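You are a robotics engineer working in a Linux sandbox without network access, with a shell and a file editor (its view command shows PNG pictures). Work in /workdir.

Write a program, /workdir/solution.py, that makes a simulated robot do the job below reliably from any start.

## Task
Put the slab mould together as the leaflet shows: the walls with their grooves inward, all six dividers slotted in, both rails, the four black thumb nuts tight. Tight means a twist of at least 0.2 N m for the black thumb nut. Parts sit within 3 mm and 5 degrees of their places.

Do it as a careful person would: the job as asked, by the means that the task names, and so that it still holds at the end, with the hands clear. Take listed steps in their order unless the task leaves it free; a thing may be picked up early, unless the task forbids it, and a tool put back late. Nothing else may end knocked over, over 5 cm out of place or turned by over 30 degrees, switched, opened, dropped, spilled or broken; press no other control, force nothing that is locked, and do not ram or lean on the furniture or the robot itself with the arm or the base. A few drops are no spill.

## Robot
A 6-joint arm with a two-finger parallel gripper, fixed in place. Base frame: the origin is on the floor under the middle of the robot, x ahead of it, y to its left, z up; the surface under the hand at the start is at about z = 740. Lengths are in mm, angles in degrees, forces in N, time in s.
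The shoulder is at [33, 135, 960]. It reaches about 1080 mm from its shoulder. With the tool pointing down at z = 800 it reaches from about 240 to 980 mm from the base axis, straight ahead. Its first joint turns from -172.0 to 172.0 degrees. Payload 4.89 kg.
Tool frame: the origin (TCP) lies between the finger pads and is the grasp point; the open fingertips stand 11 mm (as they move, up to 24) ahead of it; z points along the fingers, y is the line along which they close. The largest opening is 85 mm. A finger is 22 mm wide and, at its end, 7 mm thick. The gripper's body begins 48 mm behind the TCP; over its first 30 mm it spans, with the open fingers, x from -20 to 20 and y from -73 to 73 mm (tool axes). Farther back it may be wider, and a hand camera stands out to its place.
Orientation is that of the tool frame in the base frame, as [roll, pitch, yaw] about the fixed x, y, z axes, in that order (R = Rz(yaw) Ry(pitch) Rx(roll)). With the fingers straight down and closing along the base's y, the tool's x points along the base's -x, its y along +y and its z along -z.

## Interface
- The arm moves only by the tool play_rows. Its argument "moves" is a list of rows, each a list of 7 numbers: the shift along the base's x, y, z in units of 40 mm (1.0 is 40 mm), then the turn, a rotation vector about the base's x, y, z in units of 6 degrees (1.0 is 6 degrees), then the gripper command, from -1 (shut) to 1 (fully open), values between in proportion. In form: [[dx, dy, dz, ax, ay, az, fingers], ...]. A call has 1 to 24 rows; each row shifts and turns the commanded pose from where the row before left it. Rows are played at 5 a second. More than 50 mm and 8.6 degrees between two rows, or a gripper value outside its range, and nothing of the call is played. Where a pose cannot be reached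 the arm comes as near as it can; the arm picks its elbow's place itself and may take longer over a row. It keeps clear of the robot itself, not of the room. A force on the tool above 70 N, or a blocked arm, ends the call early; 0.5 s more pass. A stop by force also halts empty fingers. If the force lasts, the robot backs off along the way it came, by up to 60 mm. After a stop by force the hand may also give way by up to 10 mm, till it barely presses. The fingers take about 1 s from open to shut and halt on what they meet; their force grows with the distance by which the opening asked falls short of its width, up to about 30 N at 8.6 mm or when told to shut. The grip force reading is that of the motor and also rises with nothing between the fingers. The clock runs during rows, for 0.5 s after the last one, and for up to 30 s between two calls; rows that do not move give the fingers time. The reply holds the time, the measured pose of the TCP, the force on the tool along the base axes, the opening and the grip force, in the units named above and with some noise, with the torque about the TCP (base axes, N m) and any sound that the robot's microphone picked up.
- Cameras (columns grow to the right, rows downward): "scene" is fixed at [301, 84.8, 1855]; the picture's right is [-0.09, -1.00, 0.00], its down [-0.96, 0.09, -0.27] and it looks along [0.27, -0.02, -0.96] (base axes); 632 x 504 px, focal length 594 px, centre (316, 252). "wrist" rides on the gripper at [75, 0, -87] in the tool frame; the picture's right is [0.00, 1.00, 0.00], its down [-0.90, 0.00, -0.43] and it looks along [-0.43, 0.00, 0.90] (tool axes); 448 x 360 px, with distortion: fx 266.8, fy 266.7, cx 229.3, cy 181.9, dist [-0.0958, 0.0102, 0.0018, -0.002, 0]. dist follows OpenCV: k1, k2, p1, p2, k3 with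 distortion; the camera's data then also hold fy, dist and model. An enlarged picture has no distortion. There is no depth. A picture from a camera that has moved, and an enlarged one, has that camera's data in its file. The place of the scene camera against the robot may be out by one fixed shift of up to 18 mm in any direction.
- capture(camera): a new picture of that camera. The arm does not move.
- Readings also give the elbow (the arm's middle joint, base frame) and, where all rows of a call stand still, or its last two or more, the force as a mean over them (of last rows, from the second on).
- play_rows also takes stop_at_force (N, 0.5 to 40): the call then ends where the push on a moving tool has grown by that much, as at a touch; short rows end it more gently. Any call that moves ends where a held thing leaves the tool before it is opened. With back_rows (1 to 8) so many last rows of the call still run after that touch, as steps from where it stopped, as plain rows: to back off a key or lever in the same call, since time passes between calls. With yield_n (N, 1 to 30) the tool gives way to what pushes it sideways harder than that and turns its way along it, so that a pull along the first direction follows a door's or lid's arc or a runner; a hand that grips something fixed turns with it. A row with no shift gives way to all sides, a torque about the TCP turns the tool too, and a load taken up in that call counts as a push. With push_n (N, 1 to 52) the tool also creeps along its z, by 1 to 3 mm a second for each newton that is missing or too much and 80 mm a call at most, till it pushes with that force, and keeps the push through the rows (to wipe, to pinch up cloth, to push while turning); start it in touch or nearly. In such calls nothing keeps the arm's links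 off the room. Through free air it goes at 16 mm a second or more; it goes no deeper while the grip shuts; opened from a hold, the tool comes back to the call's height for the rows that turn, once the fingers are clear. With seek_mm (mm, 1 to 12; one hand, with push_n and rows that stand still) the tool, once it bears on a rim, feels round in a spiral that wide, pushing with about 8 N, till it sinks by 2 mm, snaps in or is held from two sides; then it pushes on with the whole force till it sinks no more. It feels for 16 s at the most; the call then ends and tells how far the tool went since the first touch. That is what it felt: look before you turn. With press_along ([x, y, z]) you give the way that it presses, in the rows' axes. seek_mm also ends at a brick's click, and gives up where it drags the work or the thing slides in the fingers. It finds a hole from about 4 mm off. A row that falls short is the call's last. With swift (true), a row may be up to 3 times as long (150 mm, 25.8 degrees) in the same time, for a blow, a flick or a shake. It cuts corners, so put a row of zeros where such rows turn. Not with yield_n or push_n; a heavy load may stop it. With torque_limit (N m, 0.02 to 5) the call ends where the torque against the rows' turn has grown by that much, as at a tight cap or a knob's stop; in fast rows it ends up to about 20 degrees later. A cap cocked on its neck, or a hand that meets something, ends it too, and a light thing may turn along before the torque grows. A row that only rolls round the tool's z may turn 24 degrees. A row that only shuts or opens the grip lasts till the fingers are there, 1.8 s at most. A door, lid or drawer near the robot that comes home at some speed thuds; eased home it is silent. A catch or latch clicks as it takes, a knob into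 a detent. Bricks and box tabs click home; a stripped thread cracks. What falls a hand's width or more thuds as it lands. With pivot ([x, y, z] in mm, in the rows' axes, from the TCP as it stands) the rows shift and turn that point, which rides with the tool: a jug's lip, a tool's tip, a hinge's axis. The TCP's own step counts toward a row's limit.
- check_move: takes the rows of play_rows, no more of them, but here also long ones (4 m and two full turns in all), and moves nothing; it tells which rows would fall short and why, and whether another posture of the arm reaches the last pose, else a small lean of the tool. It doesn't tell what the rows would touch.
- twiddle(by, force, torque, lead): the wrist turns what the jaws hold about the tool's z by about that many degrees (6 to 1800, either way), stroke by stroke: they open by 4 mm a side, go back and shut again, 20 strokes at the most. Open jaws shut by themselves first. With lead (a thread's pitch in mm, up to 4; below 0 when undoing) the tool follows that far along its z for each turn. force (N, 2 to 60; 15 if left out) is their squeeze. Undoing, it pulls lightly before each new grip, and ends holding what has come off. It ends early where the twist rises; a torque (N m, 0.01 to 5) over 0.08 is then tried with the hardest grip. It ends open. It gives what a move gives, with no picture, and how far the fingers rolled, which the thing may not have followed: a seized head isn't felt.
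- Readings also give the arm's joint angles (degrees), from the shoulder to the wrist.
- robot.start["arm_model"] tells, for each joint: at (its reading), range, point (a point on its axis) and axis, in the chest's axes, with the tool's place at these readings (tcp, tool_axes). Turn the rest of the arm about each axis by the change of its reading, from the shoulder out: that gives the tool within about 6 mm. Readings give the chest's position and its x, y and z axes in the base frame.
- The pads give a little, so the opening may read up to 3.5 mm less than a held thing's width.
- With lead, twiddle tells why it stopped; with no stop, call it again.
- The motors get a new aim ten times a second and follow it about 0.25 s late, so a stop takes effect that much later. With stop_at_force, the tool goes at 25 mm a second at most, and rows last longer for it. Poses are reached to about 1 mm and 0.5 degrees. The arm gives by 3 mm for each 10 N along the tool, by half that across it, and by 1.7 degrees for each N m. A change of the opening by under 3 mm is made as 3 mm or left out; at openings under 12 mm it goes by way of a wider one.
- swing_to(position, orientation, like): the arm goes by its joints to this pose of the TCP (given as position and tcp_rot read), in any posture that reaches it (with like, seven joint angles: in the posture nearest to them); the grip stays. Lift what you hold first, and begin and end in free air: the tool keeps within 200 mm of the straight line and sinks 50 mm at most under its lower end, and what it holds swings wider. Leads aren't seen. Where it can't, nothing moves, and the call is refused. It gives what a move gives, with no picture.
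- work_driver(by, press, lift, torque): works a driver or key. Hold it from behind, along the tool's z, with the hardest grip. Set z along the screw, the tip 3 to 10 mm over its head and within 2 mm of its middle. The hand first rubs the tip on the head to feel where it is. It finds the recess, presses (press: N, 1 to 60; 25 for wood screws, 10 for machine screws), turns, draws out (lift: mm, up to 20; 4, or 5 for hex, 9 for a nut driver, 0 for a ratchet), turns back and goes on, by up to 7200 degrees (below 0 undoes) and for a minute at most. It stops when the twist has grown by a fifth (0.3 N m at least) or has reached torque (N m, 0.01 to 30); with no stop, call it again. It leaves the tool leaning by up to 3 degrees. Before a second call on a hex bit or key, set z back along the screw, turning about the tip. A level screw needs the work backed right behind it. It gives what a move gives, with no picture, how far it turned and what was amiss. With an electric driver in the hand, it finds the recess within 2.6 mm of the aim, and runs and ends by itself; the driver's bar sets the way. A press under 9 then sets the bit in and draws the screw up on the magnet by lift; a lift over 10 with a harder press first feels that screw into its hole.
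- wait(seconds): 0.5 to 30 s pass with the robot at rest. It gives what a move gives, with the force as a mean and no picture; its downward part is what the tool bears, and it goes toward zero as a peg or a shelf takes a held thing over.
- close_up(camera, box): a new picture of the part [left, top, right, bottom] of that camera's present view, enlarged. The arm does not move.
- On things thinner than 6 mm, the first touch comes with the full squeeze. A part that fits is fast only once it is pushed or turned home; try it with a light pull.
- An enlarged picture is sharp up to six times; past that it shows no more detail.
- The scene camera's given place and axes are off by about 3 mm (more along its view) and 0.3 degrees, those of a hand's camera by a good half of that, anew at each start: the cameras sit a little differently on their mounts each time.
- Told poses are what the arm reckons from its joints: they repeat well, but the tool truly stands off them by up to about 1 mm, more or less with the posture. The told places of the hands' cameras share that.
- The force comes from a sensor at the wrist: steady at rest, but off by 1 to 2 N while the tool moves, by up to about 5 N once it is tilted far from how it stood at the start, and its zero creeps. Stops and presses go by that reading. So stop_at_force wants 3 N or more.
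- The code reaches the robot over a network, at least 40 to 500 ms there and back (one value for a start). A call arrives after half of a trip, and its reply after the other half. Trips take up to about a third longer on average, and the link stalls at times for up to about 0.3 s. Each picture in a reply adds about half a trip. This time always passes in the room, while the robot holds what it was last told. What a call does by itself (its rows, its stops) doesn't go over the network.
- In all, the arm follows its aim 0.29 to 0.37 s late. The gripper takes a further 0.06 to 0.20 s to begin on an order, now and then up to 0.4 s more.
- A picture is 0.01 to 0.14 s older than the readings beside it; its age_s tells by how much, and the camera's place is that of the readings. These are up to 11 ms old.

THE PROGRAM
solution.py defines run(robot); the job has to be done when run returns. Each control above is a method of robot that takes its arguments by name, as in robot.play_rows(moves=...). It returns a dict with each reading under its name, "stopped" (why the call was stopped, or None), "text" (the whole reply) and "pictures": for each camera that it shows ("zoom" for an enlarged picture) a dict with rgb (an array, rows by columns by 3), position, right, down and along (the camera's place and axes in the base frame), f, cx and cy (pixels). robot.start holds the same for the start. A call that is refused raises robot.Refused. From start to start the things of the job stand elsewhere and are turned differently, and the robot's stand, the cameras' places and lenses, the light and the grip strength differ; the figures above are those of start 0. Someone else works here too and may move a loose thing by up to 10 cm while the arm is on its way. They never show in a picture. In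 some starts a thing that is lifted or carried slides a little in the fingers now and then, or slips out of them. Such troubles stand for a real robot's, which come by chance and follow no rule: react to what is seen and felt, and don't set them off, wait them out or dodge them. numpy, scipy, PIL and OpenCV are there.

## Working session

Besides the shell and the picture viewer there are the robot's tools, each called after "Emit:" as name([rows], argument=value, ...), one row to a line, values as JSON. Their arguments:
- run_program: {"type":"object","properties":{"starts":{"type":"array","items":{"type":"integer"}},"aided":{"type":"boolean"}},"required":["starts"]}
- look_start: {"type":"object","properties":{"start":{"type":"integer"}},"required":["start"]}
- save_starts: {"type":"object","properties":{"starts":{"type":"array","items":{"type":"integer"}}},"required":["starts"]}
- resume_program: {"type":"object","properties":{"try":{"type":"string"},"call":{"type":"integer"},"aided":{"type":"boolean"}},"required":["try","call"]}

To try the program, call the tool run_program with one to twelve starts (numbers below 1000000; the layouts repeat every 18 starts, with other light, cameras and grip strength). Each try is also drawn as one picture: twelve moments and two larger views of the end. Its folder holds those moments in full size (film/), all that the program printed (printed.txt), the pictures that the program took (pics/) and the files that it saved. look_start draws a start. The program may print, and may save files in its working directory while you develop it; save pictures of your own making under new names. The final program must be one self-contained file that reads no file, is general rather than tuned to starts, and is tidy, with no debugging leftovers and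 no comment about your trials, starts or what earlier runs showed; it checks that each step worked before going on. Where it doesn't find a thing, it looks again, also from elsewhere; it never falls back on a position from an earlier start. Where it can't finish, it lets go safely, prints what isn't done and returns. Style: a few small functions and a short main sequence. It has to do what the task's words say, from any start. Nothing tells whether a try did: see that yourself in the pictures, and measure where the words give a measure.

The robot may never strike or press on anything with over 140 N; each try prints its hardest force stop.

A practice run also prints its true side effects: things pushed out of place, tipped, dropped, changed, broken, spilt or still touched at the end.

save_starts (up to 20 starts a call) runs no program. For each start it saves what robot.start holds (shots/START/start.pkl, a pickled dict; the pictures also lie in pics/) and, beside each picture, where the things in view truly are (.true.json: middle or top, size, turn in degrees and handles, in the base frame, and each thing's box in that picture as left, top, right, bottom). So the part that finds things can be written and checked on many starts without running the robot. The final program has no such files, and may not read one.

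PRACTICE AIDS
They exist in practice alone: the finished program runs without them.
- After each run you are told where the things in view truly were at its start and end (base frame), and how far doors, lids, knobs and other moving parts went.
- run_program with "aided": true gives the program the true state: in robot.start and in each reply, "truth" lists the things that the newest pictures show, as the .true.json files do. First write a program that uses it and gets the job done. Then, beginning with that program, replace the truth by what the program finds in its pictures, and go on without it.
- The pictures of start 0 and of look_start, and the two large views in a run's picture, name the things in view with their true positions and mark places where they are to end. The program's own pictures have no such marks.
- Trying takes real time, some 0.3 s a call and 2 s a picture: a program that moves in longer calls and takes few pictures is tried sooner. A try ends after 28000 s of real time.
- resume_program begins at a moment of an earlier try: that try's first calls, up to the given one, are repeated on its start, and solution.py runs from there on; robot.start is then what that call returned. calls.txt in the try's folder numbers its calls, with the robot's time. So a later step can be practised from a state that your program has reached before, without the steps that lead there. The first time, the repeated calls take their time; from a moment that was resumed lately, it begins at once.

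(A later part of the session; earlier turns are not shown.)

Emit:
run_program(starts=[65,167,178,169,179,160,108,111,114,117,105,102], aided=true)

```text
start 65: the program ran to its end; ended at 2203 s after 974 calls; force stops 0; side effects: none; picture: runs/039_start65/film.png
truly, at the start (base frame, mm): slab mould base middle [619.0, 144.0, 784.0], turned -179.0 degrees; long wall middle [416.0, 471.0, 762.0], turned -39.0 degrees; end wall middle [790.0, -137.0, 762.0], turned -92.0 degrees; long divider middle [627.0, -135.0, 769.0], turned -85.0 degrees; clamp rail middle [648.0, 475.0, 756.0], turned -78.0 degrees; long wall middle [577.0, 501.0, 762.0], turned 90.0 degrees; end wall middle [936.0, -144.0, 762.0], turned -25.0 degrees; long divider middle [660.0, -132.0, 769.0], turned -85.0 degrees; clamp rail middle [701.0, 486.0, 756.0], turned -78.0 degrees; cross divider middle [491.0, -148.0, 769.0], turned -85.0 degrees; cross divider middle [525.0, -145.0, 769.0], turned -85.0 degrees; cross divider middle [559.0, -141.0, 769.0], turned -85.0 degrees; cross divider middle [593.0, -138.0, 769.0], turned -85.0 degrees; black thumb nut middle [808.0, 575.0, 748.0], turned 69.0 degrees; black thumb nut middle [680.0, 319.0, 748.0], turned 70.0 degrees; black thumb nut middle [618.0, 312.0, 748.0], turned -9.0 degrees
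truly, at the end (base frame, mm): slab mould base middle [618.0, 143.0, 784.0], turned -179.0 degrees; long wall middle [621.0, 53.0, 782.0], turned -178.0 degrees; end wall middle [734.0, 147.0, 782.0], turned -88.0 degrees; long divider middle [619.0, 117.0, 782.0], turned 2.0 degrees; clamp rail middle [734.0, 146.0, 809.0], turned 91.0 degrees; long wall middle [615.0, 234.0, 782.0], turned 2.0 degrees; end wall middle [503.0, 140.0, 782.0], turned 92.0 degrees; long divider middle [617.0, 171.0, 782.0], turned 2.0 degrees; clamp rail middle [502.0, 141.0, 809.0], turned 92.0 degrees; cross divider middle [552.0, 142.0, 782.0], turned -88.0 degrees; cross divider middle [684.0, 146.0, 782.0], turned -88.0 degrees; cross divider middle [596.0, 143.0, 782.0], turned -88.0 degrees; cross divider middle [640.0, 144.0, 782.0], turned -88.0 degrees; black thumb nut middle [500.0, 234.0, 822.0], turned -23.0 degrees; black thumb nut middle [732.0, 240.0, 822.0], turned -175.0 degrees; black thumb nut middle [504.0, 47.0, 822.0], turned -82.0 degrees
Stopped: a thumb nut is nowhere to be seen. Not in place: thumb nut.

start 167: the program ran to its end; ended at 3259 s after 1326 calls; force stops 0; side effects: none; picture: runs/039_start167/film.png
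truly, at the start (base frame, mm): slab mould base middle [649.0, -155.0, 784.0], turned -174.0 degrees; long wall middle [403.0, 28.0, 762.0], turned -109.0 degrees; end wall middle [769.0, -422.0, 762.0], turned -92.0 degrees; long divider middle [649.0, -460.0, 769.0], turned -105.0 degrees; clamp rail middle [683.0, 141.0, 756.0], turned -85.0 degrees; long wall middle [607.0, 171.0, 762.0], turned 89.0 degrees; end wall middle [891.0, -502.0, 762.0], turned -14.0 degrees; long divider middle [681.0, -469.0, 769.0], turned -105.0 degrees; clamp rail middle [737.0, 146.0, 756.0], turned -85.0 degrees; cross divider middle [517.0, -425.0, 769.0], turned -105.0 degrees; cross divider middle [550.0, -434.0, 769.0], turned -105.0 degrees; cross divider middle [583.0, -443.0, 769.0], turned -105.0 degrees; cross divider middle [616.0, -452.0, 769.0], turned -105.0 degrees; black thumb nut middle [753.0, 373.0, 748.0], turned -121.0 degrees; black thumb nut middle [835.0, 131.0, 748.0], turned -172.0 degrees; black thumb nut middle [505.0, 20.0, 748.0], turned 146.0 degrees
truly, at the end (base frame, mm): slab mould base middle [648.0, -154.0, 784.0], turned -174.0 degrees; long wall middle [639.0, -64.0, 782.0], turned 6.0 degrees; end wall middle [764.0, -144.0, 782.0], turned -84.0 degrees; long divider middle [645.0, -129.0, 782.0], turned 6.0 degrees; clamp rail middle [764.0, -143.0, 809.0], turned -85.0 degrees; long wall middle [657.0, -245.0, 782.0], turned -174.0 degrees; end wall middle [533.0, -166.0, 782.0], turned 95.0 degrees; long divider middle [651.0, -182.0, 782.0], turned 6.0 degrees; clamp rail middle [532.0, -166.0, 809.0], turned -84.0 degrees; cross divider middle [582.0, -162.0, 782.0], turned -84.0 degrees; cross divider middle [626.0, -158.0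, 782.0], turned -84.0 degrees; cross divider middle [670.0, -153.0, 782.0], turned -84.0 degrees; cross divider middle [714.0, -149.0, 782.0], turned -84.0 degrees; black thumb nut middle [773.0, -236.0, 822.0], turned -174.0 degrees; black thumb nut middle [542.0, -259.0, 822.0], turned 104.0 degrees; black thumb nut middle [523.0, -73.0, 822.0], turned -20.0 degrees
The mould is together and its nuts are tight.

start 178: the program ran to its end; ended at 3036 s after 1243 calls; force stops 0; side effects: none; picture: runs/039_start178/film.png
truly, at the start (base frame, mm): slab mould base middle [616.0, -276.0, 784.0], turned -166.0 degrees; long wall middle [512.0, -34.0, 762.0], turned -172.0 degrees; end wall middle [831.0, -488.0, 762.0], turned 86.0 degrees; long divider middle [734.0, -552.0, 769.0], turned -91.0 degrees; clamp rail middle [701.0, 69.0, 756.0], turned -91.0 degrees; long wall middle [964.0, 125.0, 762.0], turned 95.0 degrees; end wall middle [892.0, -552.0, 762.0], turned -90.0 degrees; long divider middle [768.0, -552.0, 769.0], turned -91.0 degrees; clamp rail middle [755.0, 69.0, 756.0], turned -91.0 degrees; cross divider middle [598.0, -550.0, 769.0], turned -91.0 degrees; cross divider middle [632.0, -550.0, 769.0], turned -91.0 degrees; cross divider middle [666.0, -551.0, 769.0], turned -91.0 degrees; cross divider middle [700.0, -551.0, 769.0], turned -91.0 degrees; black thumb nut middle [610.0, 185.0, 748.0], turned -94.0 degrees; black thumb nut middle [754.0, -87.0, 748.0], turned 129.0 degrees; black thumb nut middle [823.0, -146.0, 748.0], turned 2.0 degrees
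truly, at the end (base frame, mm): slab mould base middle [614.0, -275.0, 784.0], turned -166.0 degrees; long wall middle [591.0, -187.0, 782.0], turned 15.0 degrees; end wall middle [727.0, -246.0, 782.0], turned -75.0 degrees; long divider middle [607.0, -249.0, 782.0], turned 14.0 degrees; clamp rail middle [726.0, -247.0, 809.0], turned 104.0 degrees; long wall middle [637.0, -363.0, 782.0], turned -165.0 degrees; end wall middle [502.0, -305.0, 782.0], turned 105.0 degrees; long divider middle [621.0, -301.0, 782.0], turned 14.0 degrees; clamp rail middle [502.0, -304.0, 809.0], turned -76.0 degrees; cross divider middle [636.0, -270.0, 782.0], turned -75.0 degrees; cross divider middle [593.0, -281.0, 782.0], turned -75.0 degrees; cross divider middle [678.0, -259.0, 782.0], turned -75.0 degrees; cross divider middle [550.0, -292.0, 782.0], turned -75.0 degrees; black thumb nut middle [750.0, -337.0, 822.0], turned -21.0 degrees; black thumb nut middle [703.0, -156.0, 822.0], turned 177.0 degrees; black thumb nut middle [525.0, -395.0, 822.0], turned -59.0 degrees
The mould is together and its nuts are tight.

start 169: the program ran to its end; ended at 2392 s after 941 calls; force stops 0; side effects: none; picture: runs/039_start169/film.png
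truly, at the start (base frame, mm): slab mould base middle [561.0, -196.0, 784.0], turned 3.0 degrees; long wall middle [639.0, 129.0, 762.0], turned -81.0 degrees; end wall middle [803.0, -496.0, 762.0], turned -59.0 degrees; long divider middle [642.0, -449.0, 769.0], turned -63.0 degrees; clamp rail middle [751.0, 143.0, 756.0], turned -75.0 degrees; long wall middle [448.0, 99.0, 762.0], turned 88.0 degrees; end wall middle [813.0, -249.0, 762.0], turned -108.0 degrees; long divider middle [672.0, -433.0, 769.0], turned -63.0 degrees; clamp rail middle [803.0, 157.0, 756.0], turned -75.0 degrees; cross divider middle [521.0, -511.0, 769.0], turned -63.0 degrees; cross divider middle [551.0, -495.0, 769.0], turned -63.0 degrees; cross divider middle [581.0, -480.0, 769.0], turned -63.0 degrees; cross divider middle [611.0, -464.0, 769.0], turned -63.0 degrees; black thumb nut middle [813.0, -128.0, 748.0], turned 178.0 degrees; black thumb nut middle [888.0, -20.0, 748.0], turned 11.0 degrees; black thumb nut middle [885.0, -219.0, 748.0], turned -140.0 degrees
truly, at the end (base frame, mm): slab mould base middle [560.0, -194.0, 784.0], turned 3.0 degrees; long wall middle [565.0, -285.0, 782.0], turned -178.0 degrees; end wall middle [445.0, -199.0, 782.0], turned 93.0 degrees; long divider middle [561.0, -222.0, 782.0], turned 2.0 degrees; clamp rail middle [676.0, -189.0, 809.0], turned -87.0 degrees; long wall middle [556.0, -103.0, 782.0], turned 3.0 degrees; end wall middle [676.0, -189.0, 782.0], turned -87.0 degrees; long divider middle [558.0, -168.0, 782.0], turned 2.0 degrees; clamp rail middle [444.0, -199.0, 809.0], turned -87.0 degrees; cross divider middle [494.0, -198.0, 782.0], turned -87.0 degrees; cross divider middle [626.0, -192.0, 782.0],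 turned 93.0 degrees; cross divider middle [538.0, -195.0, 782.0], turned -87.0 degrees; cross divider middle [581.0, -194.0, 782.0], turned -87.0 degrees; black thumb nut middle [448.0, -293.0, 822.0], turned 108.0 degrees; black thumb nut middle [680.0, -282.0, 822.0], turned -49.0 degrees; black thumb nut middle [671.0, -95.0, 822.0], turned -180.0 degrees
The mould is together and its nuts are tight.

start 179: the program ran to its end; ended at 2983 s after 1330 calls; force stops 0; side effects: none; picture: runs/039_start179/film.png
truly, at the start (base frame, mm): slab mould base middle [600.0, -397.0, 784.0], turned -147.0 degrees; long wall middle [519.0, -171.0, 762.0], turned 56.0 degrees; end wall middle [455.0, -661.0, 762.0], turned -136.0 degrees; long divider middle [366.0, -601.0, 769.0], turned -139.0 degrees; clamp rail middle [842.0, -170.0, 756.0], turned -136.0 degrees; long wall middle [1070.0, -255.0, 762.0], turned 128.0 degrees; end wall middle [505.0, -723.0, 762.0], turned -126.0 degrees; long divider middle [389.0, -627.0, 769.0], turned -139.0 degrees; clamp rail middle [879.0, -209.0, 756.0], turned -136.0 degrees; cross divider middle [277.0, -498.0, 769.0], turned -139.0 degrees; cross divider middle [300.0, -524.0, 769.0], turned -139.0 degrees; cross divider middle [322.0, -549.0, 769.0], turned -139.0 degrees; cross divider middle [344.0, -575.0, 769.0], turned -139.0 degrees; black thumb nut middle [764.0, -117.0, 748.0], turned 163.0 degrees; black thumb nut middle [797.0, -75.0, 748.0], turned 0.0 degrees; black thumb nut middle [669.0, -123.0, 748.0], turned -38.0 degrees
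truly, at the end (base frame, mm): slab mould base middle [599.0, -396.0, 784.0], turned -147.0 degrees; long wall middle [549.0, -320.0, 782.0], turned 33.0 degrees; end wall middle [697.0, -333.0, 782.0], turned -57.0 degrees; long divider middle [585.0, -374.0, 782.0], turned 33.0 degrees; clamp rail middle [696.0, -333.0, 809.0], turned 123.0 degrees; long wall middle [650.0, -472.0, 782.0], turned -147.0 degrees; end wall middle [503.0, -459.0, 782.0], turned 124.0 degrees; long divider middle [615.0, -420.0, 782.0], turned 33.0 degrees; clamp rail middle [502.0, -460.0, 809.0], turned 123.0 degrees; cross divider middle [544.0, -433.0, 782.0], turned -57.0 degrees; cross divider middle [655.0, -361.0, 782.0], turned -57.0 degrees; cross divider middle [582.0, -409.0, 782.0], turned -57.0 degrees; cross divider middle [618.0, -384.0, 782.0], turned -57.0 degrees; black thumb nut middle [645.0, -254.0, 822.0], turned -111.0 degrees; black thumb nut middle [748.0, -411.0, 822.0], turned -54.0 degrees; black thumb nut middle [553.0, -537.0, 822.0], turned 90.0 degrees
The mould is together and its nuts are tight.

start 160: the program ran to its end; ended at 2302 s after 1028 calls; force stops 0; side effects: none; picture: runs/039_start160/film.png
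truly, at the start (base frame, mm): slab mould base middle [616.0, -276.0, 784.0], turned -166.0 degrees; long wall middle [512.0, -34.0, 762.0], turned -172.0 degrees; end wall middle [831.0, -488.0, 762.0], turned 86.0 degrees; long divider middle [734.0, -552.0, 769.0], turned -91.0 degrees; clamp rail middle [701.0, 69.0, 756.0], turned -91.0 degrees; long wall middle [964.0, 125.0, 762.0], turned 95.0 degrees; end wall middle [892.0, -552.0, 762.0], turned -90.0 degrees; long divider middle [768.0, -552.0, 769.0], turned -91.0 degrees; clamp rail middle [755.0, 69.0, 756.0], turned -91.0 degrees; cross divider middle [598.0, -550.0, 769.0], turned -91.0 degrees; cross divider middle [632.0, -550.0, 769.0], turned -91.0 degrees; cross divider middle [666.0, -551.0, 769.0], turned -91.0 degrees; cross divider middle [700.0, -551.0, 769.0], turned -91.0 degrees; black thumb nut middle [610.0, 185.0, 748.0], turned -94.0 degrees; black thumb nut middle [754.0, -87.0, 748.0], turned 129.0 degrees; black thumb nut middle [823.0, -146.0, 748.0], turned 2.0 degrees
truly, at the end (base frame, mm): slab mould base middle [615.0, -276.0, 784.0], turned -166.0 degrees; long wall middle [592.0, -187.0, 782.0], turned 14.0 degrees; end wall middle [728.0, -247.0, 782.0], turned -75.0 degrees; long divider middle [608.0, -250.0, 782.0], turned 15.0 degrees; clamp rail middle [728.0, -248.0, 809.0], turned -76.0 degrees; long wall middle [638.0, -364.0, 782.0], turned -166.0 degrees; end wall middle [503.0, -305.0, 782.0], turned 104.0 degrees; long divider middle [622.0, -302.0, 782.0], turned 15.0 degrees; clamp rail middle [503.0, -304.0, 809.0], turned -76.0 degrees; cross divider middle [637.0, -271.0, 782.0], turned -75.0 degrees; cross divider middle [594.0, -282.0, 782.0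], turned -75.0 degrees; cross divider middle [679.0, -260.0, 782.0], turned -75.0 degrees; cross divider middle [551.0, -293.0, 782.0], turned -75.0 degrees; black thumb nut middle [750.0, -338.0, 822.0], turned -178.0 degrees; black thumb nut middle [525.0, -395.0, 822.0], turned 167.0 degrees; black thumb nut middle [704.0, -157.0, 822.0], turned -52.0 degrees
The mould is together and its nuts are tight.

start 108: the program ran to its end; ended at 3398 s after 1424 calls; force stops 0; side effects: none; picture: runs/039_start108/film.png
truly, at the start (base frame, mm): slab mould base middle [625.0, 45.0, 784.0], turned 91.0 degrees; long wall middle [472.0, 322.0, 762.0], turned -90.0 degrees; end wall middle [741.0, -273.0, 762.0], turned -69.0 degrees; long divider middle [614.0, -294.0, 769.0], turned -103.0 degrees; clamp rail middle [711.0, 315.0, 756.0], turned -75.0 degrees; long wall middle [587.0, 364.0, 762.0], turned 83.0 degrees; end wall middle [910.0, -232.0, 762.0], turned -50.0 degrees; long divider middle [648.0, -301.0, 769.0], turned -103.0 degrees; clamp rail middle [763.0, 329.0, 756.0], turned -75.0 degrees; cross divider middle [482.0, -264.0, 769.0], turned -103.0 degrees; cross divider middle [515.0, -271.0, 769.0], turned -103.0 degrees; cross divider middle [548.0, -279.0, 769.0], turned -103.0 degrees; cross divider middle [581.0, -286.0, 769.0], turned -103.0 degrees; black thumb nut middle [849.0, 459.0, 748.0], turned -30.0 degrees; black thumb nut middle [813.0, 533.0, 748.0], turned 155.0 degrees; black thumb nut middle [845.0, 287.0, 748.0], turned 120.0 degrees
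truly, at the end (base frame, mm): slab mould base middle [624.0, 47.0, 784.0], turned 91.0 degrees; long wall middle [534.0, 45.0, 782.0], turned 91.0 degrees; end wall middle [622.0, 163.0, 782.0], turned 1.0 degrees; long divider middle [598.0, 46.0, 782.0], turned -89.0 degrees; clamp rail middle [622.0, 163.0, 809.0], turned -179.0 degrees; long wall middle [715.0, 48.0, 782.0], turned -89.0 degrees; end wall middle [627.0, -69.0, 782.0], turned -179.0 degrees; long divider middle [652.0, 47.0, 782.0], turned -89.0 degrees; clamp rail middle [626.0, -69.0, 809.0], turned -179.0 degrees; cross divider middle [627.0, -19.0, 782.0], turned 1.0 degrees; cross divider middle [624.0, 113.0, 782.0], turned 1.0 degrees; cross divider middle [625.0, 69.0, 782.0], turned 1.0 degrees; cross divider middle [625.0, 24.0, 782.0], turned 1.0 degrees; black thumb nut middle [533.0, -71.0, 822.0], turned 118.0 degrees; black thumb nut middle [715.0, 165.0, 822.0], turned -32.0 degrees; black thumb nut middle [720.0, -67.0, 822.0], turned 59.0 degrees
The mould is together and its nuts are tight.

start 111: the program ran to its end; ended at 2284 s after 1046 calls; force stops 0; side effects: none; picture: runs/039_start111/film.png
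truly, at the start (base frame, mm): slab mould base middle [480.0, -217.0, 784.0], turned 144.0 degrees; long wall middle [702.0, -23.0, 762.0], turned -170.0 degrees; end wall middle [668.0, -431.0, 762.0], turned -144.0 degrees; long divider middle [394.0, -534.0, 769.0], turned -134.0 degrees; clamp rail middle [933.0, -83.0, 756.0], turned -138.0 degrees; long wall middle [882.0, -40.0, 762.0], turned 44.0 degrees; end wall middle [606.0, -757.0, 762.0], turned 114.0 degrees; long divider middle [418.0, -557.0, 769.0], turned -134.0 degrees; clamp rail middle [969.0, -123.0, 756.0], turned -138.0 degrees; cross divider middle [296.0, -440.0, 769.0], turned -134.0 degrees; cross divider middle [320.0, -463.0, 769.0], turned -134.0 degrees; cross divider middle [345.0, -487.0, 769.0], turned -134.0 degrees; cross divider middle [369.0, -510.0, 769.0], turned -134.0 degrees; black thumb nut middle [876.0, -271.0, 748.0], turned -180.0 degrees; black thumb nut middle [810.0, -233.0, 748.0], turned -137.0 degrees; black thumb nut middle [954.0, -229.0, 748.0], turned 88.0 degrees
truly, at the end (base frame, mm): slab mould base middle [479.0, -216.0, 784.0], turned 144.0 degrees; long wall middle [533.0, -143.0, 782.0], turned -36.0 degrees; end wall middle [574.0, -285.0, 782.0], turned -126.0 degrees; long divider middle [495.0, -194.0, 782.0], turned 144.0 degrees; clamp rail middle [573.0, -285.0, 809.0], turned 54.0 degrees; long wall middle [426.0, -290.0, 782.0], turned 144.0 degrees; end wall middle [386.0, -149.0, 782.0], turned 54.0 degrees; long divider middle [464.0, -238.0, 782.0], turned -36.0 degrees; clamp rail middle [386.0, -148.0, 809.0], turned 54.0 degrees; cross divider middle [497.0, -229.0, 782.0], turned -126.0 degrees; cross divider middle [461.0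, -203.0, 782.0], turned -126.0 degrees; cross divider middle [532.0, -255.0, 782.0], turned -126.0 degrees; cross divider middle [426.0, -177.0, 782.0], turned -126.0 degrees; black thumb nut middle [628.0, -209.0, 822.0], turned 149.0 degrees; black thumb nut middle [331.0, -223.0, 822.0], turned 162.0 degrees; black thumb nut middle [441.0, -72.0, 822.0], turned -93.0 degrees
The mould is together and its nuts are tight.

start 114: the program ran to its end; ended at 2940 s after 1161 calls; force stops 0; side effects: none; picture: runs/039_start114/film.png
truly, at the start (base frame, mm): slab mould base middle [606.0, -152.0, 784.0], turned 93.0 degrees; long wall middle [316.0, 45.0, 762.0], turned -116.0 degrees; end wall middle [709.0, -439.0, 762.0], turned -88.0 degrees; long divider middle [611.0, -452.0, 769.0], turned -100.0 degrees; clamp rail middle [652.0, 133.0, 756.0], turned -72.0 degrees; long wall middle [550.0, 184.0, 762.0], turned 81.0 degrees; end wall middle [877.0, -484.0, 762.0], turned 153.0 degrees; long divider middle [644.0, -458.0, 769.0], turned -100.0 degrees; clamp rail middle [704.0, 150.0, 756.0], turned -72.0 degrees; cross divider middle [477.0, -428.0, 769.0], turned -100.0 degrees; cross divider middle [510.0, -434.0, 769.0], turned -100.0 degrees; cross divider middle [544.0, -440.0, 769.0], turned -100.0 degrees; cross divider middle [577.0, -446.0, 769.0], turned -100.0 degrees; black thumb nut middle [850.0, 200.0, 748.0], turned 1.0 degrees; black thumb nut middle [678.0, 305.0, 748.0], turned 95.0 degrees; black thumb nut middle [753.0, 289.0, 748.0], turned 130.0 degrees
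truly, at the end (base frame, mm): slab mould base middle [604.0, -152.0, 784.0], turned 93.0 degrees; long wall middle [695.0, -148.0, 782.0], turned -87.0 degrees; end wall middle [600.0, -36.0, 782.0], turned 3.0 degrees; long divider middle [578.0, -155.0, 782.0], turned -87.0 degrees; clamp rail middle [599.0, -36.0, 809.0], turned 3.0 degrees; long wall middle [512.0, -157.0, 782.0], turned 93.0 degrees; end wall middle [610.0, -269.0, 782.0], turned -177.0 degrees; long divider middle [632.0, -152.0, 782.0], turned -87.0 degrees; clamp rail middle [609.0, -268.0, 809.0], turned 2.0 degrees; cross divider middle [609.0, -220.0, 782.0], turned 3.0 degrees; cross divider middle [603.0, -87.0, 782.0], turned 3.0 degrees; cross divider middle [604.0, -132.0, 782.0], turned 2.0 degrees; cross divider middle [606.0, -175.0, 782.0], turned 3.0 degrees; black thumb nut middle [703.0, -264.0, 822.0], turned -54.0 degrees; black thumb nut middle [692.0, -32.0, 822.0], turned 76.0 degrees; black thumb nut middle [505.0, -40.0, 822.0], turned -81.0 degrees
The mould is together and its nuts are tight.

start 117: the program ran to its end; ended at 3324 s after 1295 calls; force stops 0; side effects: none; picture: runs/039_start117/film.png
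truly, at the start (base frame, mm): slab mould base middle [537.0, -104.0, 784.0], turned -91.0 degrees; long wall middle [355.0, 279.0, 762.0], turned -127.0 degrees; end wall middle [674.0, -416.0, 762.0], turned -104.0 degrees; long divider middle [528.0, -404.0, 769.0], turned -108.0 degrees; clamp rail middle [620.0, 166.0, 756.0], turned -90.0 degrees; long wall middle [530.0, 225.0, 762.0], turned 104.0 degrees; end wall middle [830.0, -409.0, 762.0], turned -163.0 degrees; long divider middle [561.0, -414.0, 769.0], turned -108.0 degrees; clamp rail middle [674.0, 166.0, 756.0], turned -90.0 degrees; cross divider middle [399.0, -360.0, 769.0], turned -108.0 degrees; cross divider middle [432.0, -371.0, 769.0], turned -108.0 degrees; cross divider middle [464.0, -382.0, 769.0], turned -108.0 degrees; cross divider middle [496.0, -393.0, 769.0], turned -108.0 degrees; black thumb nut middle [863.0, 288.0, 748.0], turned -70.0 degrees; black thumb nut middle [626.0, 400.0, 748.0], turned -51.0 degrees; black thumb nut middle [790.0, 204.0, 748.0], turned 153.0 degrees
truly, at the end (base frame, mm): slab mould base middle [536.0, -103.0, 784.0], turned -91.0 degrees; long wall middle [627.0, -105.0, 782.0], turned -91.0 degrees; end wall middle [540.0, 13.0, 782.0], turned -1.0 degrees; long divider middle [510.0, -103.0, 782.0], turned -91.0 degrees; clamp rail middle [539.0, 13.0, 809.0], turned 178.0 degrees; long wall middle [444.0, -101.0, 782.0], turned 88.0 degrees; end wall middle [534.0, -219.0, 782.0], turned 179.0 degrees; long divider middle [564.0, -104.0, 782.0], turned -91.0 degrees; clamp rail middle [533.0, -219.0, 809.0], turned -1.0 degrees; cross divider middle [537.0, -126.0, 782.0], turned -1.0 degrees; cross divider middle [536.0, -169.0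, 782.0], turned -1.0 degrees; cross divider middle [538.0, -82.0, 782.0], turned -1.0 degrees; cross divider middle [539.0, -37.0, 782.0], turned 179.0 degrees; black thumb nut middle [439.0, -217.0, 822.0], turned -156.0 degrees; black thumb nut middle [632.0, 10.0, 822.0], turned -107.0 degrees; black thumb nut middle [445.0, 15.0, 822.0], turned 25.0 degrees
The mould is together and its nuts are tight.

start 105: the program ran to its end; ended at 3637 s after 1456 calls; force stops 0; side effects: none; picture: runs/039_start105/film.png
truly, at the start (base frame, mm): slab mould base middle [514.0, -182.0, 784.0], turned -179.0 degrees; long wall middle [520.0, 100.0, 762.0], turned 123.0 degrees; end wall middle [818.0, -431.0, 762.0], turned 94.0 degrees; long divider middle [605.0, -545.0, 769.0], turned -102.0 degrees; clamp rail middle [717.0, 117.0, 756.0], turned -89.0 degrees; long wall middle [658.0, 115.0, 762.0], turned 88.0 degrees; end wall middle [754.0, -144.0, 762.0], turned -63.0 degrees; long divider middle [638.0, -552.0, 769.0], turned -102.0 degrees; clamp rail middle [771.0, 118.0, 756.0], turned -89.0 degrees; cross divider middle [472.0, -516.0, 769.0], turned -102.0 degrees; cross divider middle [505.0, -524.0, 769.0], turned -102.0 degrees; cross divider middle [538.0, -531.0, 769.0], turned -102.0 degrees; cross divider middle [571.0, -538.0, 769.0], turned -102.0 degrees; black thumb nut middle [964.0, 133.0, 748.0], turned -163.0 degrees; black thumb nut middle [854.0, 65.0, 748.0], turned 173.0 degrees; black thumb nut middle [910.0, 51.0, 748.0], turned -141.0 degrees
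truly, at the end (base frame, mm): slab mould base middle [512.0, -180.0, 784.0], turned -179.0 degrees; long wall middle [514.0, -272.0, 782.0], turned -179.0 degrees; end wall middle [629.0, -178.0, 782.0], turned -90.0 degrees; long divider middle [513.0, -208.0, 782.0], turned 1.0 degrees; clamp rail middle [397.0, -182.0, 809.0], turned -89.0 degrees; long wall middle [511.0, -89.0, 782.0], turned 1.0 degrees; end wall middle [396.0, -182.0, 782.0], turned 91.0 degrees; long divider middle [513.0, -154.0, 782.0], turned -179.0 degrees; clamp rail middle [628.0, -179.0, 809.0], turned -89.0 degrees; cross divider middle [491.0, -181.0, 782.0], turned -90.0 degrees; cross divider middle [535.0, -181.0, 782.0], turned -90.0 degrees; cross divider middle [447.0, -181.0, 782.0], turned -90.0 degrees; cross divider middle [579.0, -179.0, 782.0], turned -90.0 degrees; black thumb nut middle [395.0, -88.0, 822.0], turned -92.0 degrees; black thumb nut middle [627.0, -85.0, 822.0], turned 139.0 degrees; black thumb nut middle [398.0, -275.0, 822.0], turned -24.0 degrees
The mould is together and its nuts are tight.

start 102: the program ran to its end; ended at 2146 s after 905 calls; force stops 0; side effects: none; picture: runs/039_start102/film.png
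truly, at the start (base frame, mm): slab mould base middle [620.0, -82.0, 784.0], turned -6.0 degrees; long wall middle [470.0, 286.0, 762.0], turned -107.0 degrees; end wall middle [772.0, -374.0, 762.0], turned -70.0 degrees; long divider middle [652.0, -350.0, 769.0], turned -73.0 degrees; clamp rail middle [716.0, 250.0, 756.0], turned -90.0 degrees; long wall middle [600.0, 213.0, 762.0], turned -86.0 degrees; end wall middle [886.0, -382.0, 762.0], turned 71.0 degrees; long divider middle [685.0, -340.0, 769.0], turned -73.0 degrees; clamp rail middle [770.0, 250.0, 756.0], turned -90.0 degrees; cross divider middle [522.0, -389.0, 769.0], turned -73.0 degrees; cross divider middle [555.0, -380.0, 769.0], turned -73.0 degrees; cross divider middle [587.0, -370.0, 769.0], turned -73.0 degrees; cross divider middle [620.0, -360.0, 769.0], turned -73.0 degrees; black thumb nut middle [724.0, 85.0, 748.0], turned 26.0 degrees; black thumb nut middle [793.0, 424.0, 748.0], turned 72.0 degrees; black thumb nut middle [673.0, 411.0, 748.0], turned -6.0 degrees
truly, at the end (base frame, mm): slab mould base middle [620.0, -82.0, 784.0], turned -6.0 degrees; long wall middle [629.0, 9.0, 782.0], turned -6.0 degrees; end wall middle [505.0, -70.0, 782.0], turned 84.0 degrees; long divider middle [652.0, -350.0, 769.0], turned -73.0 degrees; clamp rail middle [716.0, 250.0, 756.0], turned -90.0 degrees; long wall middle [611.0, -172.0, 782.0], turned 174.0 degrees; end wall middle [924.0, -380.0, 748.0], turned 52.0 degrees; long divider middle [685.0, -340.0, 769.0], turned -73.0 degrees; clamp rail middle [770.0, 250.0, 756.0], turned -90.0 degrees; cross divider middle [522.0, -389.0, 769.0], turned -73.0 degrees; cross divider middle [555.0, -380.0, 769.0], turned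 -73.0 degrees; cross divider middle [587.0, -370.0, 769.0], turned -73.0 degrees; cross divider middle [620.0, -360.0, 769.0], turned -73.0 degrees; black thumb nut middle [724.0, 85.0, 748.0], turned 26.0 degrees; black thumb nut middle [793.0, 424.0, 748.0], turned 72.0 degrees; black thumb nut middle [673.0, 411.0, 748.0], turned -6.0 degrees
Stopped: the end wall will not go into its place. Not in place: end wall, long divider, long divider, cross divider, cross divider, cross divider, cross divider, rail, rail, thumb nut, thumb nut, thumb nut, thumb nut.
```

```bash
cd /workdir; grep -v 'settle\|  seen\|  mould' runs/039_start102/log.txt | cut -c1-170 | sed -n 1,140p
```

```text
fix [-1.14  0.41  3.1  -0.21 -0.14  0.17 -1.45 -3.14  0.   -0.16 -0.12 -0.21] [0.39 0.15 0.17 0.38 0.05 0.26]
step long wall 103.6
  grip 20.1 0.1 24.0 True 0 [34.  0. -5.]
  sides [-0.39, -2.63]
  loose [  -0.72   -1.05   -0.04    0.3     0.07 -179.84] [0.99] 3
  grip 20.1 0.1 24.0 True 0 [-34.   0.  -5.]
  closed 24.1 [0.6, 0.2, 0.9] 37.3 [ 0.    0.34  0.29  0.12  0.21 -0.08]
  held [ 0.24  0.01 -0.6  -0.   -0.01 -0.17] 1.0 24.1 156.0
  DROP [604.  94. 905.] [-33. 174. 146.]
long wall: injected
  hunt 0 [600.7 205.8 762.1] 0 1.68 [2, 2, 2, 2] True
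  truth [([601, 207, 762], 0, [-47, 287, 3])]
  grip 20.1 0.1 24.0 True 0 [34.  0. -5.]
  sides [-0.44, -2.71]
  loose [ -0.08  -0.04  -0.31  -0.33  -0.03 179.89] [1.0] 3
  grip 19.8 0.1 24.0 True 0 [-34.   0.  -5.]
  closed 24.1 [0.0, 0.7, 1.3] 36.5 [-0.09 -0.08  0.35 -0.12  0.12  0.23]
  held [ 0.14  0.14 -0.41 -0.    0.08 -0.03] 1.0 24.1 256.3
  held [ 0.14  0.12 -0.21 -0.    0.07 -0.03] 0.99 24.1 262.1
  held [ 0.13  0.11 -0.28 -0.    0.06 -0.07] 0.99 24.1 276.1
  lower False [ 0.06 -0.03  0.02] [ 0.07 -0.15  0.17] [0.3, 0.1, 0.1] [-0.05, -0.21, -0.05]
  press True 1.1
step long wall 296.0
  grip 20.1 0.1 24.0 True 0 [34.  0. -5.]
  sides [-0.53, -3.16]
  loose [  -0.38    0.12   -0.4     0.24    0.04 -179.96] [0.98] 3
  grip 19.5 0.1 24.0 True 0 [34.  0. -5.]
  closed 24.1 [0.0, 0.1, 0.9] 36.5 [-0.05 -0.37  0.42  0.01  0.02 -0.01]
  held [ 0.11 -0.07 -0.26 -0.   -0.16 -0.05] 1.0 24.1 331.6
  DROP [526. 203. 906.] [-121.  274.  147.]
long wall: injected
  hunt 0 [471.7 280.6 762.2] 0 1.62 [2, 2, 2, 2] True
  truth [([472, 281, 762], 0, [-184, 347, 4])]
  grip 20.1 0.1 24.0 True 0 [34.  0. -5.]
  sides [-0.49, -3.06]
  loose [  0.54  -0.02  -0.32  -0.21  -0.05 179.85] [0.99] 3
  grip 19.6 0.1 24.0 True 0 [34.  0. -5.]
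  closed 24.1 [0.3, 0.5, 1.2] 36.8 [-0.1  -0.19 -0.24 -0.26  0.1   0.17]
  held [ 0.07 -0.3  -0.32  0.   -0.17  0.11] 1.0 24.1 435.3
  held [-0.09 -0.19  0.14 -0.   -0.14  0.02] 0.9 24.1 441.1
  held [ 0.01 -0.23  0.25 -0.   -0.11  0.03] 0.94 24.1 466.1
  lower False [-0.15 -0.03  0.07] [0.04 0.08 0.98] [-0.5, 0.4, -0.9] [-0.06, 0.0, -0.01]
  press True 1.6
step end wall 485.4
  grip 16.5 0.0 16.0 True 0 [ 0.  0. -5.]
  sides [-0.63, -1.48]
  loose [ -1.6    0.18   0.79  -0.21  -0.01 179.89] [0.97] 2
  grip 17.2 0.0 16.0 True 0 [ 0.  0. -5.]
  closed 16.0 [-0.1, -0.4, 1.4] 36.4 [-0.79 -0.3  -0.16  0.12 -0.25  0.13]
  held [ 0.33 -0.1  -0.3   0.   -0.03 -0.15] 0.87 16.0 523.6
  held [ 0.28 -0.14 -0.49 -0.   -0.03 -0.18] 0.81 16.0 538.5
  lower True [-0.13 -0.08 -0.04] [0.34 0.18 0.55] [0.6, 0.0, 2.8] [-0.08, 0.04, 0.03]
  press True 1.4
step end wall 557.0
  grip 18.4 1.4 16.0 True 4 [-0. -1. -4.]
  sides [-1.95, -0.36]
  loose [-0.7  -0.49  1.04 -0.31 -0.1  -0.23] [0.95] 2
  grip 19.5 1.4 16.0 True 4 [-0. -1. -4.]
  closed 16.0 [0.3, 0.7, 0.8] 36.7 [ 0.16  0.22  0.53 -0.02 -0.37 -0.27]
end wall: stopped in row 6: the held thing left the tool
  hunt 0 [ 925.4 -382.4  747.7] 92 3.29 [1, 1, 1, 2] True
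  truth [([924, -380, 748], 90, [333, -265, -13])]
end wall: there is no way to grip the end wall
  hunt 0 [ 925.2 -382.4  748. ] 92 3.33 [1, 1, 1, 2] True
  truth [([924, -380, 748], 90, [333, -265, -13])]
end wall: there is no way to grip the end wall
  hunt 0 [ 925.1 -382.4  747.8] 92 3.33 [1, 1, 1, 2] True
  truth [([924, -380, 748], 90, [333, -265, -13])]
end wall: there is no way to grip the end wall
  hunt 0 [ 925.2 -382.3  747.8] 92 3.33 [1, 1, 1, 2] True
  truth [([924, -380, 748], 90, [333, -265, -13])]
end wall: there is no way to grip the end wall
  hunt 0 [ 925.3 -382.4  747.8] 91 3.32 [1, 1, 1, 2] True
  truth [([924, -380, 748], 90, [333, -265, -13])]
end wall: there is no way to grip the end wall
  hunt 0 [ 925.2 -382.4  747.7] 92 3.33 [1, 1, 1, 2] True
  truth [([924, -380, 748], 90, [333, -265, -13])]
end wall: there is no way to grip the end wall
  hunt 0 [ 925.2 -382.2  747.7] 92 3.3 [1, 1, 1, 2] True
  truth [([924, -380, 748], 90, [333, -265, -13])]
end wall: there is no way to grip the end wall
  hunt 0 [ 925.1 -382.4  747.8] 92 3.35 [1, 1, 1, 2] True
  truth [([924, -380, 748], 90, [333, -265, -13])]
end wall: there is no way to grip the end wall
  hunt 0 [ 925.1 -382.3  747.8] 92 3.31 [1, 1, 1, 2] True
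  truth [([924, -380, 748], 90, [333, -265, -13])]
end wall: there is no way to grip the end wall
  hunt 0 [ 925.2 -382.2  747.9] 92 3.33 [1, 1, 1, 2] True
  truth [([924, -380, 748], 90, [333, -265, -13])]
end wall: there is no way to grip the end wall
  hunt 0 [ 925.1 -382.3  748.1] 92 3.33 [1, 1, 1, 2] True
  truth [([924, -380, 748], 90, [333, -265, -13])]
end wall: there is no way to grip the end wall
  hunt 0 [ 925.2 -382.4  747.8] 92 3.32 [1, 1, 1, 2] True
  truth [([924, -380, 748], 90, [333, -265, -13])]
end wall: there is no way to grip the end wall
  hunt 0 [ 925.2 -382.2  747.8] 92 3.33 [1, 1, 1, 2] True
  truth [([924, -380, 748], 90, [333, -265, -13])]
end wall: there is no way to grip the end wall
  hunt 0 [ 925.1 -382.1  748.1] 92 3.33 [1, 1, 1, 2] True
  truth [([924, -380, 748], 90, [333, -265, -13])]
end wall: there is no way to grip the end wall
  hunt 0 [ 925.3 -382.   747.9] 91 3.33 [1, 1, 1, 2] True
  truth [([924, -380, 748], 90, [333, -265, -13])]
end wall: there is no way to grip the end wall
  hunt 0 [ 925.2 -382.4  748. ] 92 3.32 [1, 1, 1, 2] True
  truth [([924, -380, 748], 90, [333, -265, -13])]
end wall: there is no way to grip the end wall
  hunt 0 [ 925.4 -382.1  747.7] 92 3.33 [1, 1, 1, 2] True
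  truth [([924, -380, 748], 90, [333, -265, -13])]
end wall: there is no way to grip the end wall
  hunt 0 [ 925.1 -382.3  747.7] 91 3.34 [1, 1, 1, 2] True
  truth [([924, -380, 748], 90, [333, -265, -13])]
end wall: there is no way to grip the end wall
  hunt 0 [ 925.2 -382.5  748. ] 92 3.31 [1, 1, 1, 2] True
  truth [([924, -380, 748], 90, [333, -265, -13])]
end wall: there is no way to grip the end wall
  hunt 0 [ 924.9 -382.2  748. ] 91 3.33 [1, 1, 1, 2] True
  truth [([924, -380, 748], 90, [333, -265, -13])]
end wall: there is no way to grip the end wall
  hunt 0 [ 925.  -382.3  748. ] 92 3.33 [1, 1, 1, 2] True
  truth [([924, -380, 748], 90, [333, -265, -13])]
end wall: there is no way to grip the end wall
  hunt 0 [ 924.8 -382.2  748.2] 92 3.34 [1, 1, 1, 2] True
  truth [([924, -380, 748], 90, [333, -265, -13])]
end wall: there is no way to grip the end wall
  hunt 0 [ 924.9 -382.5  747.9] 92 3.31 [1, 1, 1, 2] True
  truth [([924, -380, 748], 90, [333, -265, -13])]
end wall: there is no way to grip the end wall
  hunt 0 [ 925.2 -382.3  747.8] 91 3.32 [1, 1, 1, 2] True
  truth [([924, -380, 748], 90, [333, -265, -13])]
end wall: there is no way to grip the end wall
  hunt 0 [ 925.  -382.2  748. ] 92 3.32 [1, 1, 1, 2] True
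  truth [([924, -380, 748], 90, [333, -265, -13])]
end wall: there is no way to grip the end wall
  hunt 0 [ 924.9 -382.4  748. ] 92 3.33 [1, 1, 1, 2] True
  truth [([924, -380, 748], 90, [333, -265, -13])]
end wall: there is no way to grip the end wall
  hunt 0 [ 925.2 -382.2  747.9] 92 3.33 [1, 1, 1, 2] True
  truth [([924, -380, 748], 90, [333, -265, -13])]
```

```bash
cd /workdir && grep -v 'settle\|  seen\|  mould' runs/039_start65/log.txt | cut -c1-170 | tail -50
```

```text
step thumb nut 1237.8
  grip 6.2 0.0 25.0 True 0 [ 0.  0. 10.]
  loose [-0.01 -0.32 -0.02  0.02  0.02  0.  ] [0.94] 1
  grip 6.1 0.0 25.0 True 0 [ 0.  0. 10.]
  closed 25.7 [0.8, -0.1, 0.3] 36.8 [-0.12  0.11  0.54  0.25  0.45 -0.23]
  DROP [734. 239. 904.] [-116.  -93.  145.]
thumb nut: injected
  hunt 0 [675.3 275.9 748.5] 7 0.78 [1, 1, 1, 1] True
  truth [([673, 276, 748], 0, [-56, -132, -12])]
  grip 2.7 3.4 25.0 True 0 [ 0.  0. 10.]
  loose [-0.08  0.28 -0.    0.    0.    0.  ] [0.67] 1
  grip 2.7 3.3 25.0 True 0 [ 0.  0. 10.]
  closed 26.0 [-0.1, 0.4, 0.7] 36.9 [-0.48  0.05 -0.   -0.26  0.08 -0.15]
  held [-1.56 -0.39 -1.32 -0.    0.    0.  ] 1.0 26.0 1345.6
  held [-1.4  -0.36 -1.14 -0.    0.    0.  ] 1.0 26.0 1369.0
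  lower False [ 0.21 -0.05  0.04] [0.49 0.42 4.61] [0.2, 0.0, 0.2] [0.15, 0.03, 0.0]
  twiddle [  0.6   0.8   1.9  -1.3  -0.5 159.9] None 1060.0 7
  twiddle [  0.8   0.4   2.5  -0.1  -0.1 160.3] None 1060.0 7
  twiddle [  0.4   0.6   1.1  -0.1   0.4 -28.2] the twist at the wrist rose to the torque asked for 140.0 5
  press True 0.3
step thumb nut 1561.1
  grip 6.2 0.0 25.0 True 0 [ 0.  0. 10.]
  loose [-0.68 -0.49 -0.02  0.01  0.02  0.  ] [0.9] 1
  grip 6.1 0.0 25.0 True 0 [ 0.  0. 10.]
  closed 25.7 [0.2, -0.2, 0.3] 36.5 [-0.47 -0.18  0.2   0.13  0.11 -0.07]
  held [-0.94  0.53 -0.98  0.   -0.    0.  ] 1.0 25.7 1588.0
  held [-0.86  0.5  -0.88  0.   -0.    0.  ] 1.0 25.7 1598.3
  lower False [ 0.04 -0.03 -0.02] [-0.26 -0.11  5.77] [0.4, -0.2, 0.5] [0.1, 0.01, 0.0]
  twiddle [  1.2  -0.6   0.5   0.3   1.2 140.6] None 1040.0 7
  twiddle [  1.8  -0.5   2.3   0.4  -0.6 140. ] None 1040.0 7
  twiddle [ 1.4  0.5  0.4 -0.1  0.3 69.7] the twist at the wrist rose to the torque asked for 98.0 3
  press True 1.0
step thumb nut 1768.2
  grip 6.2 7.4 25.0 False 12 [ 2. -3. 12.]
  loose [ 0.14 -0.24 -0.02  0.    0.01  0.  ] [0.9] 1
  grip 6.2 7.4 25.0 False 12 [ 2. -3. 12.]
  closed 25.7 [-0.2, 0.7, 0.5] 37.3 [-0.04 -0.09 -0.59  0.09 -0.2   0.01]
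thumb nut: the thumb nut needs a better grip
  DROP [756. 546. 905.] [-146. -400.  145.]
thumb nut: injected
  hunt 0 [669.5 523.  748.6] 38 0.16 [1, 1, 1, 1] True
  hunt 0 [700.7 544.9 747.2] 2 0.1 [1, 1, 1, 1] True
  hunt 1 [ 815.9 -316.9  746.2] 99 0.12 [1, 1, 1, 1] True
  hunt 1 [648.9 523.1 748.2] 52 0.14 [1, 1, 1, 1] True
  hunt 2 [682.8 525.  748.7] 32 0.15 [1, 1, 1, 1] True
  hunt 2 [663.2 518.8 746.9] 93 0.11 [1, 1, 1, 1] True
  hunt 3 [ 823.7 -306.1  751.8] 52 0.16 [1, 1, 1, 1] True
  hunt 3 [834.2  71.3 741.7] 120 0.13 [1, 1, 1, 1] True
  truth [([1018, 391, 753], 90, [-403, -240, -8])]
Stopped: a thumb nut is nowhere to be seen. Not in place: thumb nut.
```

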